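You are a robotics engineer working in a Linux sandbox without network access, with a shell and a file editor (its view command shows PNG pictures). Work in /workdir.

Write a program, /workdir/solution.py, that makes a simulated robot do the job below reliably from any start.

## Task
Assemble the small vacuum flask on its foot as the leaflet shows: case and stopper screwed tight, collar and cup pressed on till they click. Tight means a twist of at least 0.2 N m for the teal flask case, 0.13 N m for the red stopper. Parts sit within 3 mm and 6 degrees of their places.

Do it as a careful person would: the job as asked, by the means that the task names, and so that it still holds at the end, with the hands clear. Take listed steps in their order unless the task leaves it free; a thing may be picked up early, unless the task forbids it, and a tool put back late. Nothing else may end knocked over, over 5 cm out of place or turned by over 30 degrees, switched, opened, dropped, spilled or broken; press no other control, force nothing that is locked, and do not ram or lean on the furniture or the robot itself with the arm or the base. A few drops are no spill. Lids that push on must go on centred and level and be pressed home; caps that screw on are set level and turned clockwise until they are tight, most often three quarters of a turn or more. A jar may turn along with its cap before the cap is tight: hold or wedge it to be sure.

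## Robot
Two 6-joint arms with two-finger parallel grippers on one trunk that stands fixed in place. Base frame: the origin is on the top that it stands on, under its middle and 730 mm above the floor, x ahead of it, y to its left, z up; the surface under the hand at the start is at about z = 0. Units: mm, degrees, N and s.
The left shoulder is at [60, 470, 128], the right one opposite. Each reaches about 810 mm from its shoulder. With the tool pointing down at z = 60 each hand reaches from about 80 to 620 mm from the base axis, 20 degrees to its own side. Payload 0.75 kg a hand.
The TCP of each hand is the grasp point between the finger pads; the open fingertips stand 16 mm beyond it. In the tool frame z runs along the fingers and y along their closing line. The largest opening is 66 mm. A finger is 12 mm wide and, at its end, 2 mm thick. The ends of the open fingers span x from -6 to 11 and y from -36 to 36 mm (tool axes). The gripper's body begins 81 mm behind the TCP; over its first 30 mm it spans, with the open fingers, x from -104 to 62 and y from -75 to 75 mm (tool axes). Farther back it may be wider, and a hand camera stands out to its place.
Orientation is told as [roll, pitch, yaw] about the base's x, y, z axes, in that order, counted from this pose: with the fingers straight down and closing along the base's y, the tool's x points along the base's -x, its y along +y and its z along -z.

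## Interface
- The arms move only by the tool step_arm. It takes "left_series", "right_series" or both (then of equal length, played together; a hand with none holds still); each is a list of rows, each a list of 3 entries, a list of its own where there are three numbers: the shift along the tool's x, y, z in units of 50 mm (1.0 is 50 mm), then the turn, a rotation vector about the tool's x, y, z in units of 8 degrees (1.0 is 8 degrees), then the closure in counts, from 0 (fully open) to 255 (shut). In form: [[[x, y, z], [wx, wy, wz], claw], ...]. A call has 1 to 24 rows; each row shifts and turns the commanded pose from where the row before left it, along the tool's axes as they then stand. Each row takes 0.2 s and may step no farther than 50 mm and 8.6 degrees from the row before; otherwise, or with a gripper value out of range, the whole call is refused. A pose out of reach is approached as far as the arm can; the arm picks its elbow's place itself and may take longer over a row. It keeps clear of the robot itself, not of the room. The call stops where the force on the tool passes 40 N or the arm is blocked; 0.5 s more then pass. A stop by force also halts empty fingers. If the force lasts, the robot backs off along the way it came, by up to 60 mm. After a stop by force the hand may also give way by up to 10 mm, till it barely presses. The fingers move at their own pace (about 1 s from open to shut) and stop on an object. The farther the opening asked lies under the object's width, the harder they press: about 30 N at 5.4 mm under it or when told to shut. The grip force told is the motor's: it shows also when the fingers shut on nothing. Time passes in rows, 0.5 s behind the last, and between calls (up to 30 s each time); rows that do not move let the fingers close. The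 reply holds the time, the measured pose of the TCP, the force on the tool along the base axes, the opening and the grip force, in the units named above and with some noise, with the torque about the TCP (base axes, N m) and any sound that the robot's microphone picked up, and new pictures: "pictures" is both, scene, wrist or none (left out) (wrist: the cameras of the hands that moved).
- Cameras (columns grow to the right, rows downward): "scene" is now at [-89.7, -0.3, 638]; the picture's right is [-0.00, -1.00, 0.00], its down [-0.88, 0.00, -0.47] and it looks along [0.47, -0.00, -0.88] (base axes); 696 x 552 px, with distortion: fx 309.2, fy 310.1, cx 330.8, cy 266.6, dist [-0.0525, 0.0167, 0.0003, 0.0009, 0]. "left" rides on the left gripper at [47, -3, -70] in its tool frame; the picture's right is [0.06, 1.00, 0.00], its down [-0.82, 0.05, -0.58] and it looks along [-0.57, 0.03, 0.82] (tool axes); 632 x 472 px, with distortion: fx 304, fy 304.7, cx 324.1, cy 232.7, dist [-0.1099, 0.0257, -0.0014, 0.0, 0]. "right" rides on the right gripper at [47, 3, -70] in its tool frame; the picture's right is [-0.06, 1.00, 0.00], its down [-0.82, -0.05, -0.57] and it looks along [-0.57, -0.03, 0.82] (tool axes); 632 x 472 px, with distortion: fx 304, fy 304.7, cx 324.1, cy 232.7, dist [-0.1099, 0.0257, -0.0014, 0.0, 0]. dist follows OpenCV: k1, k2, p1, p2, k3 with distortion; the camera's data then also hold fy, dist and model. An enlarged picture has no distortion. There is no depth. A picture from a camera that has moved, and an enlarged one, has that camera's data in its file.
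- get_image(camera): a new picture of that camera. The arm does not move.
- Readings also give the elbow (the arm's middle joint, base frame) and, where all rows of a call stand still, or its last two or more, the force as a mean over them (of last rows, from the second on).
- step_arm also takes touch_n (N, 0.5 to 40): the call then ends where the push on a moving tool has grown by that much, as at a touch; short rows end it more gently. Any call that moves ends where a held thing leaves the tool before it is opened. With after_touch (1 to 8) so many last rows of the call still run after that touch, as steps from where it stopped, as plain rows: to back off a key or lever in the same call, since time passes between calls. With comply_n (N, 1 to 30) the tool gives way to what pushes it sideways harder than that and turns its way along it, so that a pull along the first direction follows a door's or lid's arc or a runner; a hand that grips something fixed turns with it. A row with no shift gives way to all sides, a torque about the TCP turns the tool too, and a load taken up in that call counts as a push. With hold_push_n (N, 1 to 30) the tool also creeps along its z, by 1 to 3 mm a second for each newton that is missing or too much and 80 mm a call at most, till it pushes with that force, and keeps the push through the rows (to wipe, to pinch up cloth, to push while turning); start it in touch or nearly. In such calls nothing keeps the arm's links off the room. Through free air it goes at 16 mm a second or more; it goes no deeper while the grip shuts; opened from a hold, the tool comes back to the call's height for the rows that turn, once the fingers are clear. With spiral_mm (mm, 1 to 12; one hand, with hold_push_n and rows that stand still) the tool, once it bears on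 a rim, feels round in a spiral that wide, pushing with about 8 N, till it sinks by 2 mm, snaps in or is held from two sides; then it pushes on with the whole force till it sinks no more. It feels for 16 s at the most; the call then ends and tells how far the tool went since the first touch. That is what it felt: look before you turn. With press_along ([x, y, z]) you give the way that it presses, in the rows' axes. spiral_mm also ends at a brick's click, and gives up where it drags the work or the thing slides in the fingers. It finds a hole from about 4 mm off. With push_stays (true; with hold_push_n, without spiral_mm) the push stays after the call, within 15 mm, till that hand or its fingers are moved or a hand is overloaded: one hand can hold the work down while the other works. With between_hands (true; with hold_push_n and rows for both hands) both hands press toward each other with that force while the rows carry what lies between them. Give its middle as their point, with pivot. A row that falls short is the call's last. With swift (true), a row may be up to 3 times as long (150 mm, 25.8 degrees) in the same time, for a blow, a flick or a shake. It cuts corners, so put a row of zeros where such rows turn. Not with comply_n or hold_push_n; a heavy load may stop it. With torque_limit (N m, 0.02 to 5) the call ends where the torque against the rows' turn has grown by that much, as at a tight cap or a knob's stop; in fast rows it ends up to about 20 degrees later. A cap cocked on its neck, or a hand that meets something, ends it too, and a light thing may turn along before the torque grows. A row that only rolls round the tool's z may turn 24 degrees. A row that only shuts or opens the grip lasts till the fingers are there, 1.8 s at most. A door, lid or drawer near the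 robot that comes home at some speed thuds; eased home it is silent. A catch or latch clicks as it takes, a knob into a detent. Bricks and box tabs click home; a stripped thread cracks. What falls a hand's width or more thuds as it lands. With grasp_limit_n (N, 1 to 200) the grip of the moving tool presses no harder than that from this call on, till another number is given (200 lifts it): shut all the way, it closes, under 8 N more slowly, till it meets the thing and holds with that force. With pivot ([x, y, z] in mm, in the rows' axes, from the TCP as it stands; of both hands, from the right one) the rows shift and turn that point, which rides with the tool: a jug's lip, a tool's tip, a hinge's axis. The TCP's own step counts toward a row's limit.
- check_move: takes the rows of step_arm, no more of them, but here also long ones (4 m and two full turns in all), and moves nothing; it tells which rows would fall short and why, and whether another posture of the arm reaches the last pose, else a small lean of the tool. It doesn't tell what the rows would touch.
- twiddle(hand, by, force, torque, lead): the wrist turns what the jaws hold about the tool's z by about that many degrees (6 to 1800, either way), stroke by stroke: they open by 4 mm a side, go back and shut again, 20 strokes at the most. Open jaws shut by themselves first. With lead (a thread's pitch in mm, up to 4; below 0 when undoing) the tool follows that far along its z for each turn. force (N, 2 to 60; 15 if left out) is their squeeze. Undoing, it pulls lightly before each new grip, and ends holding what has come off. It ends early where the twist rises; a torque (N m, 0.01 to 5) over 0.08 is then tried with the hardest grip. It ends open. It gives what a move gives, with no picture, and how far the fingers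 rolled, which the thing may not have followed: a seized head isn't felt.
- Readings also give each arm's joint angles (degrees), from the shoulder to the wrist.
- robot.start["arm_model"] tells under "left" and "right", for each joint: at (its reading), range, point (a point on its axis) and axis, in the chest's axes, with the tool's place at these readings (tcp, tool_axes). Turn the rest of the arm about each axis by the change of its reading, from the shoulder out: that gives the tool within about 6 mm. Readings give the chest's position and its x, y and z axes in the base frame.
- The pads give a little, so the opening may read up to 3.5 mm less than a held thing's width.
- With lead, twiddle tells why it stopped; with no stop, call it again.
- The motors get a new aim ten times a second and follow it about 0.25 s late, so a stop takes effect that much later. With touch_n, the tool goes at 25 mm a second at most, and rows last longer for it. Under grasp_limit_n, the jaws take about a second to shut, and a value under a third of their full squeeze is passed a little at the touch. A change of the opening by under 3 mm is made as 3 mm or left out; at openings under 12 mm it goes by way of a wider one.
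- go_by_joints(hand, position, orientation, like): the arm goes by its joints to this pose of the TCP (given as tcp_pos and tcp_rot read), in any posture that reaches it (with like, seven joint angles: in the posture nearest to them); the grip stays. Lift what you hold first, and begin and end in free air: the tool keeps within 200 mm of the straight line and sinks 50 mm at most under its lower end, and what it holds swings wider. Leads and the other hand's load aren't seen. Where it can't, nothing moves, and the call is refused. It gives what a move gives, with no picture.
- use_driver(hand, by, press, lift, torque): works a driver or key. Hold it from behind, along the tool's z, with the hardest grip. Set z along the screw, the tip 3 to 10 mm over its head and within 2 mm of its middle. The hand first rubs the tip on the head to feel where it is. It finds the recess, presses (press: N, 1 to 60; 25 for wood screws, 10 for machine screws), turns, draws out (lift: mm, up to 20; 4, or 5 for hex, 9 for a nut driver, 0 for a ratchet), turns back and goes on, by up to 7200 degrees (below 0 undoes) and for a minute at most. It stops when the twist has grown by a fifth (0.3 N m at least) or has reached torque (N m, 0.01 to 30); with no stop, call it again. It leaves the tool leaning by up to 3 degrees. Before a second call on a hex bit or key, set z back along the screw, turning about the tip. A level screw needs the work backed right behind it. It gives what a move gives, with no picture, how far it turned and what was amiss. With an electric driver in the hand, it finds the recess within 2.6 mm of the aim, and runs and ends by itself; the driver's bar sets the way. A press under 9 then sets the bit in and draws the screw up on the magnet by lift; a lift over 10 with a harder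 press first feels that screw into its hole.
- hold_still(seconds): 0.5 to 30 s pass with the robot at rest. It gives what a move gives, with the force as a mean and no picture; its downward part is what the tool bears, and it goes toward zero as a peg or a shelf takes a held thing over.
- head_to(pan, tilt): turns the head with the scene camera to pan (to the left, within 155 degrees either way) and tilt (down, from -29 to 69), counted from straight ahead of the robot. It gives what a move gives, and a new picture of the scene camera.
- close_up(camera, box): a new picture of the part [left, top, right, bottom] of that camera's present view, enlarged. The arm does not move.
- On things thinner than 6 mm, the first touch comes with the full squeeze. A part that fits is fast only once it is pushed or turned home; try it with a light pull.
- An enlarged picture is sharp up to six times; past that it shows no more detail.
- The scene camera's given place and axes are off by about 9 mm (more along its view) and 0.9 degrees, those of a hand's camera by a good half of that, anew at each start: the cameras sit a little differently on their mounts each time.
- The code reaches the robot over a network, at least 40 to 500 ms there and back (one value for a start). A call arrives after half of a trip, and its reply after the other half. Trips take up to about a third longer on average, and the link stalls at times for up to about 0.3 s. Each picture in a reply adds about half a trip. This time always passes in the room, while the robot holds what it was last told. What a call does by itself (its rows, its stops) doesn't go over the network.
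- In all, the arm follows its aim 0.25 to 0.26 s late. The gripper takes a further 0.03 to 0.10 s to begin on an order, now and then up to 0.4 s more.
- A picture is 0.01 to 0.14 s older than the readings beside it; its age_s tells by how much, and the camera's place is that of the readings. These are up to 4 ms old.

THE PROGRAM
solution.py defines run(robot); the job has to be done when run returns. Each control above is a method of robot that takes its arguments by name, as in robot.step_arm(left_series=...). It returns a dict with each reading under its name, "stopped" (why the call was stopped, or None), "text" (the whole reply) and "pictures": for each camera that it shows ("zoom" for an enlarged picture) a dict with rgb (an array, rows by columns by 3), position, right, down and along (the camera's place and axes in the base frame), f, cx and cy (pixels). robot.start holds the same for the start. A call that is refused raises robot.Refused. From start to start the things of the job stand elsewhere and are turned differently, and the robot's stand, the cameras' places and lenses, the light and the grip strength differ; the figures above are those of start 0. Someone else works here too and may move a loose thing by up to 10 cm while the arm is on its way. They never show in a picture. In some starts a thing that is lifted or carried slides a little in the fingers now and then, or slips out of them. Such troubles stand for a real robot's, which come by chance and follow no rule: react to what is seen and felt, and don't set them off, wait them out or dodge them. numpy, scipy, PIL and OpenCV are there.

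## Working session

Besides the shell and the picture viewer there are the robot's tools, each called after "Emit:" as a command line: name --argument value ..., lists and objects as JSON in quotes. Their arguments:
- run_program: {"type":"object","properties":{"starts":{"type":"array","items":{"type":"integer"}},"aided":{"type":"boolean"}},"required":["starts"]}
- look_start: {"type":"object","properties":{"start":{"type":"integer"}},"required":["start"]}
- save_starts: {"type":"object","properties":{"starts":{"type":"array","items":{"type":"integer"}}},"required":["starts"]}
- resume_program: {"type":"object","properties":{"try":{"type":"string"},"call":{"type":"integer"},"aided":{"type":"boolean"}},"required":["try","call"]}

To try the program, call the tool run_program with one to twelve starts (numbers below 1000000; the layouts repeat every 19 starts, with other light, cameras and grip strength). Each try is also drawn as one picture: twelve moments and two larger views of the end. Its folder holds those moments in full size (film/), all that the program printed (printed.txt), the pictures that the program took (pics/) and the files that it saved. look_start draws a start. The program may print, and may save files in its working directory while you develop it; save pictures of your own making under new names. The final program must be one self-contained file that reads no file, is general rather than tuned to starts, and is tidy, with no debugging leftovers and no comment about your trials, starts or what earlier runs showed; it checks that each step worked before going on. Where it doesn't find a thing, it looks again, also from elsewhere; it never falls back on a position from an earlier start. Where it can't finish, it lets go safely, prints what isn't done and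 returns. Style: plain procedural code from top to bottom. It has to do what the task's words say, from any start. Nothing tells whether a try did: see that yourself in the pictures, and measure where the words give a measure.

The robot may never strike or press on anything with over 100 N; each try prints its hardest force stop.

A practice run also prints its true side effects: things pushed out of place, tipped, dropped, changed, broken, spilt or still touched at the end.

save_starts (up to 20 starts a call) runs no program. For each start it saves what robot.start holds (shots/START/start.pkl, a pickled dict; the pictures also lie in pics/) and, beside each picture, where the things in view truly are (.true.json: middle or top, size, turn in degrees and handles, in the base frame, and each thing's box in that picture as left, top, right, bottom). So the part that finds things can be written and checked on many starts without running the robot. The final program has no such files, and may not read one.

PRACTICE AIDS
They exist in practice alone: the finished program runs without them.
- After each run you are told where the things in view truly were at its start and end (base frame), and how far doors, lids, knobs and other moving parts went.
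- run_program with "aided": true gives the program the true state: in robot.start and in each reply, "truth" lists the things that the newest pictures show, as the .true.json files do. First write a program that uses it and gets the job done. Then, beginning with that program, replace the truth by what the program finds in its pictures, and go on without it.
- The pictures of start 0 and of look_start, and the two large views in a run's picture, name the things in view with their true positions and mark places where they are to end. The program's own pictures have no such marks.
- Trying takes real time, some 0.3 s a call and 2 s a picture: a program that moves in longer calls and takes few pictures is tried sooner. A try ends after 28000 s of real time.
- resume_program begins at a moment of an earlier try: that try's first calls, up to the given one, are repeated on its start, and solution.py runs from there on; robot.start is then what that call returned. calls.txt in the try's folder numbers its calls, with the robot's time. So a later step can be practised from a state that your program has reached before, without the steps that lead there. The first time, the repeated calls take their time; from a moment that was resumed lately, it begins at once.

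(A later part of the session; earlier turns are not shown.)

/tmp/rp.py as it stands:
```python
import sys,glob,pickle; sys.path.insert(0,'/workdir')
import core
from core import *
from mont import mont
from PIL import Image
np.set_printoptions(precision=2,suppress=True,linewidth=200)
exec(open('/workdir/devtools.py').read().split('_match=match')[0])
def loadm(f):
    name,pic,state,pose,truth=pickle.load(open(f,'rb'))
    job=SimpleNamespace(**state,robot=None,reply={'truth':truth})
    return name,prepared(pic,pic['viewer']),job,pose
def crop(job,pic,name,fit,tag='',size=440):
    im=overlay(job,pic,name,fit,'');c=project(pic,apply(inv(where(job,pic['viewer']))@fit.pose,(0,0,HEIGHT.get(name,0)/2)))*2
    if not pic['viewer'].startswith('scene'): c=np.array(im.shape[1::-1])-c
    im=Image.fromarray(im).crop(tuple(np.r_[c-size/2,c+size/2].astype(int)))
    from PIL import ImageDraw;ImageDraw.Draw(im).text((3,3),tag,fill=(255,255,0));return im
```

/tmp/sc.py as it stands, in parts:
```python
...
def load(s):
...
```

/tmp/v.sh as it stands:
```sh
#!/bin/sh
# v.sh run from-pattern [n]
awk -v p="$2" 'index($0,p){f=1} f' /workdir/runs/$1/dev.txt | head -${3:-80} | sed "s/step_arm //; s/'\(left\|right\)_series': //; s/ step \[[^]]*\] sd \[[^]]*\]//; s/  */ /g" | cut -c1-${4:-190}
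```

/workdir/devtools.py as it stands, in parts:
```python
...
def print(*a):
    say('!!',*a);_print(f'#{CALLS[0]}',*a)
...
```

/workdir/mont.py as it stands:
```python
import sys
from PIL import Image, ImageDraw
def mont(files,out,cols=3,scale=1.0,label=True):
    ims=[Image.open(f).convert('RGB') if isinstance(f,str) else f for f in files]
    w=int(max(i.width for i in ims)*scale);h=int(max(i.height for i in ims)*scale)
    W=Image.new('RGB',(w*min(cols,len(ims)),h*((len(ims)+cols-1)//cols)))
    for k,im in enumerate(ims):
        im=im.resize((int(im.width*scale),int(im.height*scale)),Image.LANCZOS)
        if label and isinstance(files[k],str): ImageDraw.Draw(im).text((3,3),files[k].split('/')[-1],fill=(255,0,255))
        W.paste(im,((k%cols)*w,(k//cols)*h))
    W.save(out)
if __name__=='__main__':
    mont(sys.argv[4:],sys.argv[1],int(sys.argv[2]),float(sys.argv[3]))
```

```bash
cd /workdir && ls runs/019_start0 | grep -v "^m[0-9]" | head -20; head -32 runs/019_start0/dev.txt | cut -c1-200; cat > /tmp/c1.py <<'E'
exec(open('/tmp/rp.py').read())
for f in sorted(glob.glob('runs/019_start0/state*.pkl'))[:2]+sorted(glob.glob('runs/018_start0/state*.pkl'))[:2]:
    s=pickle.load(open(f,'rb'));print(f,s['errors']['left'],s['pose']['foot'][:3,3])
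E
python3 /tmp/c1.py
```

```text
calls.txt
dev.txt
film
film.png
pics
printed.txt
solution.py
state009.pkl
state026.pkl
state043.pkl
state047.pkl
state060.pkl
state079.pkl
state084.pkl
state100.pkl
state120.pkl
state125.pkl
state137.pkl
state162.pkl
state167.pkl
    001@0 left  left share 1.00 n 148 surprise 1.8 step [-3.8   2.17 -4.51  0.47 -0.19 -0.45] sd [4.57 4.59 4.54] 
    002@0 right right share 1.00 n 148 surprise 2.1 step [-2.57 -0.07  6.2   0.57  0.07 -0.67] sd [4.57 4.59 4.54] 
  #1 1.5s head_to r {'pan': 0, 'tilt': 63} at [277.8 -87.1 267.3] F [-1.1, -2.0, -1.6] open 66.0 grip 0.0  
> survey
  #2 2.6s go_by_joints l {} at [374.8 262.9 241.5] F [-1.5, 0.4, -2.3] open 66.0 grip 0.0  
  #3 5.2s step_arm l {'left_series': 9} at [251.9 470.5 280.8] F [2.4, 0.0, 1.6] open 66.0 grip 0.0  
  #4 6.2s go_by_joints r {} at [278.1 -86.3 267.7] F [1.9, 2.5, 2.5] open 66.0 grip 0.0  
  #5 10.0s step_arm r {'right_series': 15} at [ 252.4 -468.6  279.6] F [1.8, -0.4, 1.2] open 66.0 grip 0.0  
< survey [] cpu 3.2
> calibrate left
  #10 18.5s step_arm l {'left_series': 15} at [275.1 178.6 211.1] F [-2.6, 1.6, -0.8] open 66.0 grip 0.1  
    003@11 left  foot share 0.81 n 429 surprise 1.9 step [ 21.24  20.96 -25.36   4.42  -4.38  -1.81] sd [29.03 26.03 25.89] est-true [ 17.82  16.97 -28.15] tilt 6.2/0
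  #12 23.8s step_arm l {'left_series': 16} at [290.9  27.7 124.8] F [-3.4, 5.3, -1.1] open 66.0 grip 0.1  
    004@13 left  foot share 0.85 n 393 surprise 1.1 step [-1.64 -1.39 -1.46  0.37 -0.33  0.09] sd [2.58 2.85 3.93] est-true [-4.52 -4.5  -4.17] tilt 0.5/0
  #14 29.0s step_arm l {'left_series': 16} at [249.3  18.3 130.5] F [2.4, -4.2, 0.5] open 66.0 grip 0.1  
    005@15 left  foot share 0.79 n 400 surprise 1.8 step [-0.55 -2.66  1.46 -0.02 -0.07  0.18] sd [1.6  1.66 1.5 ] est-true [-3.23 -5.74 -1.24] tilt 0.1/0
  #16 35.8s step_arm l {'left_series': 24} at [251.9  22.7 131.1] F [-1.9, 3.0, -0.8] open 66.0 grip 0.1  
  #17 40.1s step_arm l {'left_series': 17} at [254.3  23.9 132.1] F [-1.9, 4.4, -0.9] open 66.0 grip 0.0  
    006@18 left  foot share 0.79 n 402 surprise 1.1 step [-0.57 -0.31  0.7   0.03  0.05  0.08] sd [1.13 0.97 1.07] est-true [-3.53 -3.52 -2.01] tilt 0.1/0
  #19 46.9s step_arm l {'left_series': 24} at [237.   40.6 124.3] F [2.1, -4.3, 1.1] open 66.0 grip 0.1  
  #20 51.3s step_arm l {'left_series': 18} at [238.8  68.9 123.2] F [1.1, -2.8, 0.1] open 66.0 grip 0.1  
    007@21 left  foot share 0.79 n 392 surprise 1.1 step [-0.31 -1.01  0.62 -0.1   0.1  -0.03] sd [1.11 1.02 1.26] est-true [-3.33 -4.18 -2.08] tilt 0.2/0
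  #22 58.2s step_arm l {'left_series': 24} at [231.6  70.6 118.7] F [0.3, -1.9, 0.0] open 66.0 grip 0.1  
  #23 63.4s step_arm l {'left_series': 22} at [226.1  64.  122.6] F [1.3, -3.1, 0.1] open 66.0 grip 0.1  
    008@24 left  foot share 0.78 n 397 surprise 1.5 step [ 1.16  0.3   0.09  0.05 -0.    0.17] sd [0.81 0.87 1.08] est-true [-1.85 -2.94 -2.62] tilt 0.0/0
  #25 70.2s step_arm l {'left_series': 24} at [321.9 391.3 237.2] F [0.4, 0.2, -1.8] open 66.0 grip 0.0  
  #26 72.7s step_arm l {'left_series': 9} at [250.  469.3 279.7] F [0.0, -0.1, -1.7] open 66.0 grip 0.1  
< calibrate None cpu 1.2
> calibrate right
  #27 76.1s step_arm r {'right_series': 13} at [ 223.2 -126.   211.6] F [-1.5, -2.2, -0.8] open 66.0 grip 0.1  
    009@28 right foot share 0.81 n 447 surprise 1.1 step [ 9.78 -0.87 -6.99 -0.54  0.81 -2.08] sd [30.79 23.76 27.98] est-true [ 7.   -4.17 -9.7 ] tilt 1.0/0
  #29 79.5s step_arm r {'right_series': 6} at [244.3  18.8 134. ] F [-1.6, -5.2, -2.0] open 66.0 grip 0.1  
runs/019_start0/state009.pkl [ 0.   -0.    0.    0.   -0.   -0.    0.    0.45 -0.6   2.5   2.    0.    0.   -0.    0.    0.   -0.   -0.  ] [247.32  27.32  -0.  ]
runs/019_start0/state026.pkl [-2.18 -1.48  1.32  6.6   0.59 -0.9   0.    0.32 -0.67  1.07  1.01  0.    0.    0.    0.    0.    0.   -0.  ] [247.04  26.7   -0.01]
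runs/018_start0/state009.pkl [ 0.   -0.    0.    0.   -0.   -0.    0.    0.45 -0.6   2.5   2.    0.    0.   -0.    0.    0.   -0.   -0.  ] [246.41  51.17  -0.  ]
runs/018_start0/state027.pkl [-3.16 -5.05  4.77  6.36 -0.42 -0.59  0.    0.56 -0.42  3.27  2.43  0.    0.    0.    0.    0.    0.    0.  ] [247.09  46.38  -0.01]
```

```bash
cd /workdir && /tmp/v.sh 028_start1 "> mount cup" 60 230; echo ------; /tmp/v.sh 028_start2 "> mount cup" 40 230
```

```text
> mount cup
> plan_move cup
< plan_move ({'part': 'cup', 'width': 59, 'tilt': -20, 'opening': 66, 'cost': np.float64(0.7804271667906297), 'hand': 'right', 'turn': 30}, None) cpu 0.6
> pick
 #506 873.4s r {2} at [ 249.1 -470.4 277.7] F [2.5, -0.3, 0.6] open 66.0 grip 0.1 
 #507 875.3s r {6} at [ 230.8 -389.4 107. ] F [-0.1, 0.2, 0.9] open 66.0 grip 0.1 
 144@508 right cup share 0.53 n 231 surprise 2.5 est-true [ 0.09 -2.59 0.98] tilt 1.7/0
 #509 877.9s r {3} at [ 217.6 -390.1 83.5] F [2.0, 1.0, -0.2] open 66.0 grip 0.1 
 145@510 right cup share 0.59 n 231 surprise 2.7 est-true [ 0.87 -2.68 1.04] tilt 1.8/0
 #511 880.9s r {6} at [ 203.6 -399.3 38. ] F [-0.1, 0.0, 1.5] open 66.0 grip 0.1 
 #512 881.8s r {1} at [ 202.6 -399.6 34.2] F [0.9, 0.2, 2.2] open 66.0 grip 0.1 
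 #513 883.5s r {2, 'grasp_limit_n': 15} at [ 202. -400.3 32.9] F [-1.4, -0.2, 0.6] open 58.3 grip 12.4 
 146@514 right cup share 0.74 n 163 surprise 1.3 est-true [ 1.73 -2.42 2.67] tilt 7.2/0
 #515 887.4s r {4} at [ 201.6 -400.8 67.2] F [0.0, -0.6, -2.9] open 58.3 grip 12.3 
 147@516 right cup share 0.64 n 163 surprise 0.2 est-true [ 1.52 -1.71 2.43] tilt 7.1/0
< pick None cpu 2.4
> insert
!! Trouble: the cup slipped out of the fingers.
 #517 895.8s r {2} at [ 235.7 -108.3 248.5] F [0.4, -0.3, 0.0] open 31.2 grip 0.0 
 #518 897.5s r {5} at [ 244.9 -122.1 287.3] F [0.6, -0.4, -2.1] open 31.2 grip 0.0 
 #519 898.5s go_by_joints r {} at [ 245.3 -122.6 287.4] F [0.4, -1.7, -0.2] open 31.2 grip 0.2 
 #520 901.8s r {13} at [ 248.8 -469.4 280.7] F [1.4, 0.0, 0.6] open 31.2 grip 0.0 
> survey
< survey None cpu 0.4
> mount cup
> plan_move cup
< plan_move ({'part': 'cup', 'width': 59, 'tilt': 10, 'opening': 66, 'cost': np.float64(0.2735414693589824), 'hand': 'right', 'turn': 50}, None) cpu 0.8
> pick
 #525 905.9s r {2} at [ 246.9 -470.6 280.1] F [1.7, 0.3, 0.8] open 66.0 grip 0.1 
 #526 908.9s r {11} at [ 244.1 -207.2 111. ] F [0.0, -0.3, 1.3] open 66.0 grip 0.1 
 148@527 right cup share 0.71 n 254 surprise 2.4 est-true [ 1.26 -2.2 1.43] tilt 0.1/0
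 #528 911.4s r {3} at [ 241.4 -201.9 88.6] F [0.0, 0.0, 1.5] open 66.0 grip 0.1 
 149@529 right cup share 0.70 n 249 surprise 1.8 est-true [ 1.12 -2.33 1.01] tilt 0.2/0
 #530 914.5s r {6} at [ 246.2 -194.7 37.5] F [0.1, 0.8, 2.3] open 66.0 grip 0.0 
 #531 915.5s r {1} at [ 246. -195.2 34.6] F [-1.5, -0.8, -0.2] open 66.0 grip 0.1 
 #532 916.4s r {1} at [ 246.9 -196.1 35.1] F [-1.5, -2.2, -1.2] open 66.0 grip 0.0 
 #533 917.9s r {2, 'grasp_limit_n': 15} at [ 247.2 -195.9 35.6] F [-0.7, -0.4, -0.1] open 57.4 grip 15.8 
 150@534 right cup share 0.86 n 235 surprise 0.7 est-true [ 1.24 -2.59 0.64] tilt 0.2/0
 #535 921.0s r {4} at [ 247. -194.9 69.3] F [0.0, -0.9, -1.7] open 57.4 grip 16.3 
 151@536 right cup share 0.84 n 235 surprise 0.4 est-true [ 1.47 -2.44 0.83] tilt 0.2/0
< pick None cpu 1.5
> insert
 #537 926.7s r {14} at [191.6 10.9 276.6] F [-1.6, -4.9, -3.2] open 57.4 grip 16.1 
 152@538 right cup share 0.82 n 235 surprise 0.4 est-true [-0.14 -1.79 0.99] tilt 0.3/1
 153@538 right foot share 0.85 n 113 surprise 0.8 est-true [ 3.44 -1.12 -3.42] tilt 0.2/0
 154@538 right collar share 0.90 n 117 surprise 2.9 est-true [ 0.17 -1.63 1.8 ] tilt 0.8/0
 155@538 right stopper share 0.72 n 176 surprise 1.7 est-true [-0.08 -1.85 2.63] tilt 0.7/0
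 #539 930.4s r {5} at seat+[ 0.5 2.2 72.4] 0.3deg F [1.9, 4.8, 2.2] open 57.4 grip 16.6 
 #540 931.4s r {1} at seat+[-0.5 -1.2 64.9] 0.1deg F [2.4, 5.1, 1.9] open 57.4 grip 16.4 
> lower right cup 58 1.2
 #541 932.3s r {1} at seat+[-0.5 -1.1 65.1] 0.2deg F [-0.1, -0.3, -2.0] open 57.4 grip 16.2 
 #542 933.3s r {1} at seat+[ 0.1 0.6 65.3] 0.7deg F [2.0, 3.4, 1.0] open 57.4 grip 16.7 
 #543 934.3s r {1} at seat+[ 0.1 0.7 62.6] 0.6deg F [2.2, 5.0, 1.8] open 57.4 grip 16.2 
 #544 935.2s r {1} at seat+[ 0.1 0.9 58.4] 0.6deg F [1.7, 5.5, 2.8] open 57.4 grip 15.9 
< lower 58.391739583865984 cpu 0.0
 156@545 right cup share 0.86 n 235 surprise 0.5 est-true [-0.01 -2.09 1.26] tilt 0.5/1
 157@545 right foot share 0.92 n 75 surprise 1.8 est-true [ 2.59 -2.08 -3.62] tilt 0.1/0
 158@545 right collar share 0.74 n 57 surprise 2.0 est-true [ 0.81 -2.02 1.8 ] tilt 0.8/0
> lower right cup 54.5 0.8
 #546 938.0s r {1} at seat+[-0.4 -0.6 58.1] 0.5deg F [1.9, 3.9, 1.1] open 57.4 grip 16.1 
------
> mount cup
> plan_move cup
< plan_move ({'part': 'cup', 'width': 59, 'tilt': 30, 'opening': 66, 'cost': np.float64(1.1519254347313368), 'hand': 'right', 'turn': 180}, None) cpu 0.3
> pick
 #524 963.9s r {2} at [ 245.7 -470.6 280.8] F [0.7, -0.1, -0.3] open 65.7 grip 0.1 
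 #525 969.7s r {24} at [ 113. -265.1 120.9] F [0.5, -1.1, 1.3] open 65.7 grip 0.0 
 #526 971.1s r {3} at [ 78.7 -261.6 103.7] F [0.7, 0.7, 2.2] open 65.7 grip 0.1 
 148@527 right cup share 0.76 n 247 surprise 1.6 est-true [-5.31 0.01 -0.68] tilt 0.3/0
 #528 973.8s r {3} at [ 68.7 -261.5 81.8] F [0.4, 0.2, 1.4] open 65.7 grip 0.0 
 149@529 right cup share 0.65 n 243 surprise 1.2 est-true [-5.33 0.32 -0.58] tilt 0.2/0
 #530 977.2s r {6} at [ 42.1 -261. 38.7] F [0.2, 0.8, 2.1] open 65.7 grip 0.1 
 #531 978.2s r {1} at [ 41.2 -262.2 36.1] F [-0.4, 0.6, 1.6] open 65.7 grip 0.1 
 #532 980.0s r {2, 'grasp_limit_n': 15} at [ 41.2 -262.4 35.2] F [2.0, 0.2, 5.4] open 57.3 grip 13.6 
 150@533 right cup share 0.89 n 233 surprise 1.9 est-true [-5.87 -0.52 -0.69] tilt 0.2/0
 #534 983.5s r {4} at [ 41. -263.1 65.6] F [-0.1, 0.5, -2.7] open 57.3 grip 14.2 
 151@535 right cup share 0.85 n 233 surprise 0.9 est-true [-5.65 0.16 -0.62] tilt 0.8/1
< pick None cpu 1.4
> insert
!! Trouble: the cup slipped out of the fingers.
 #536 990.1s r {2} at [ 101.3 -133.4 205.7] F [-0.1, -0.5, -0.3] open 43.2 grip 0.0 
 #537 991.9s r {5} at [ 117.9 -141.1 243.3] F [-1.5, 0.4, -1.0] open 43.2 grip 0.1 
 #538 992.9s go_by_joints r {} at [ 117.9 -141. 244. ] F [0.9, 1.6, 0.4] open 43.2 grip 0.1 
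 #539 998.4s r {22} at [ 251.3 -470.9 279.2] F [2.5, 0.8, 1.7] open 43.2 grip 0.0 
> survey
< survey None cpu 0.4
> mount cup
> plan_move cup
< plan_move ({'part': 'cup', 'width': 59, 'tilt': -30, 'opening': 66, 'cost': np.float64(1.3616771658497764), 'hand': 'right', 'turn': 60}, None) cpu 0.4
> pick
 #544 1002.6s r {2} at [ 250.9 -471.4 278.9] F [1.2, 0.1, 0.8] open 66.0 grip 0.1 
 #545 1005.5s r {10} at [ 139.6 -314.5 99.6] F [-0.5, 0.8, 1.7] open 66.0 grip 0.0 
 152@546 right cup share 0.62 n 269 surprise 2.0 est-true [-9.74 -0.91 0.54] tilt 1.3/180
 #547 1008.3s r {3} at [ 128.1 -319.7 78.7] F [0.0, 0.0, 1.9] open 66.0 grip 0.1 
 153@548 right cup share 0.49 n 214 surprise 0.8 est-true [-9.69 -0.99 0.18] tilt 1.3/180
!! Trouble: the cup is not where it was.
 #549 1012.5s r {10} at [ 251.4 -469. 277.7] F [1.0, -0.4, -2.0] open 66.0 grip 0.0 
> survey
< survey None cpu 0.4
> mount cup
> plan_move cup
```

View /workdir/runs/028_start2/film.png

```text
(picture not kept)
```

```bash
cd /workdir && grep -n "^!!" runs/028_start2/dev.txt | cut -c1-120; sed -n 534,540p runs/028_start2/calls.txt; sed -n 514,520p runs/028_start1/calls.txt; python3 - <<'E'
import pickle,glob
for r in (1,2):
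  for k in (147,148) if r==1 else (151,152):
    f=glob.glob(f'runs/028_start{r}/m{k}_*.pkl')[0]
    n,p,s,pose,t=pickle.load(open(f,'rb'))
    print(r,k,[(x['name'],x['centre'],x.get('tilt')) for x in t if x['name'] in('cream cup','flask foot')], s['pose']['foot'][:3,3])
E
```

```text
167:!! Trouble: the fingers missed the ring.
363:!! Trouble: neither hand reaches the case from above.
579:!! Trouble: neither hand reaches the stopper from above.
772:!! Trouble: the cup slipped out of the fingers.
788:!! Trouble: the cup is not where it was.
799:!! Trouble: the cup is not where it was.
810:!! Trouble: the cup is not where it was.
822:!! Trouble: the cup is not where it was.
834:!! Trouble: the cup is not where it was.
846:!! Trouble: the cup is not where it was.
936:!! Trouble: the cup does not go into its seat.
956:!! Trouble: neither hand can take the cup where it lies.
961:!! Trouble: neither hand can take the cup where it lies.
962:!! Not done: cup.
534 983.5 s step_arm
535 984.5 s step_arm
536 988.4 s step_arm
537 990.1 s step_arm
538 991.9 s step_arm
539 992.9 s go_by_joints
540 998.4 s step_arm
514 884.5 s step_arm
515 887.4 s step_arm
516 888.4 s step_arm
517 894.5 s step_arm
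518 895.8 s step_arm
519 897.5 s step_arm
520 898.5 s go_by_joints
1 147 [('cream cup', [199.0, -400.0, 64.0], 0), ('flask foot', [250.0, -20.0, 16.0], 0)] [ 2.52977743e+02 -2.12363703e+01 -1.59676524e-01]
1 148 [('cream cup', [244.0, -195.0, 29.0], 0), ('flask foot', [250.0, -20.0, 16.0], 0)] [ 2.52942455e+02 -2.12943427e+01 -1.61826450e-01]
2 151 [('cream cup', [48.0, -263.0, 60.0], 1), ('flask foot', [200.0, 30.0, 16.0], 0)] [195.55067898  30.66466323  -0.22129735]
2 152 [('cream cup', [123.0, -347.0, 29.0], 180), ('flask foot', [200.0, 30.0, 16.0], 0)] [195.55437549  30.69901058  -0.22113989]
```

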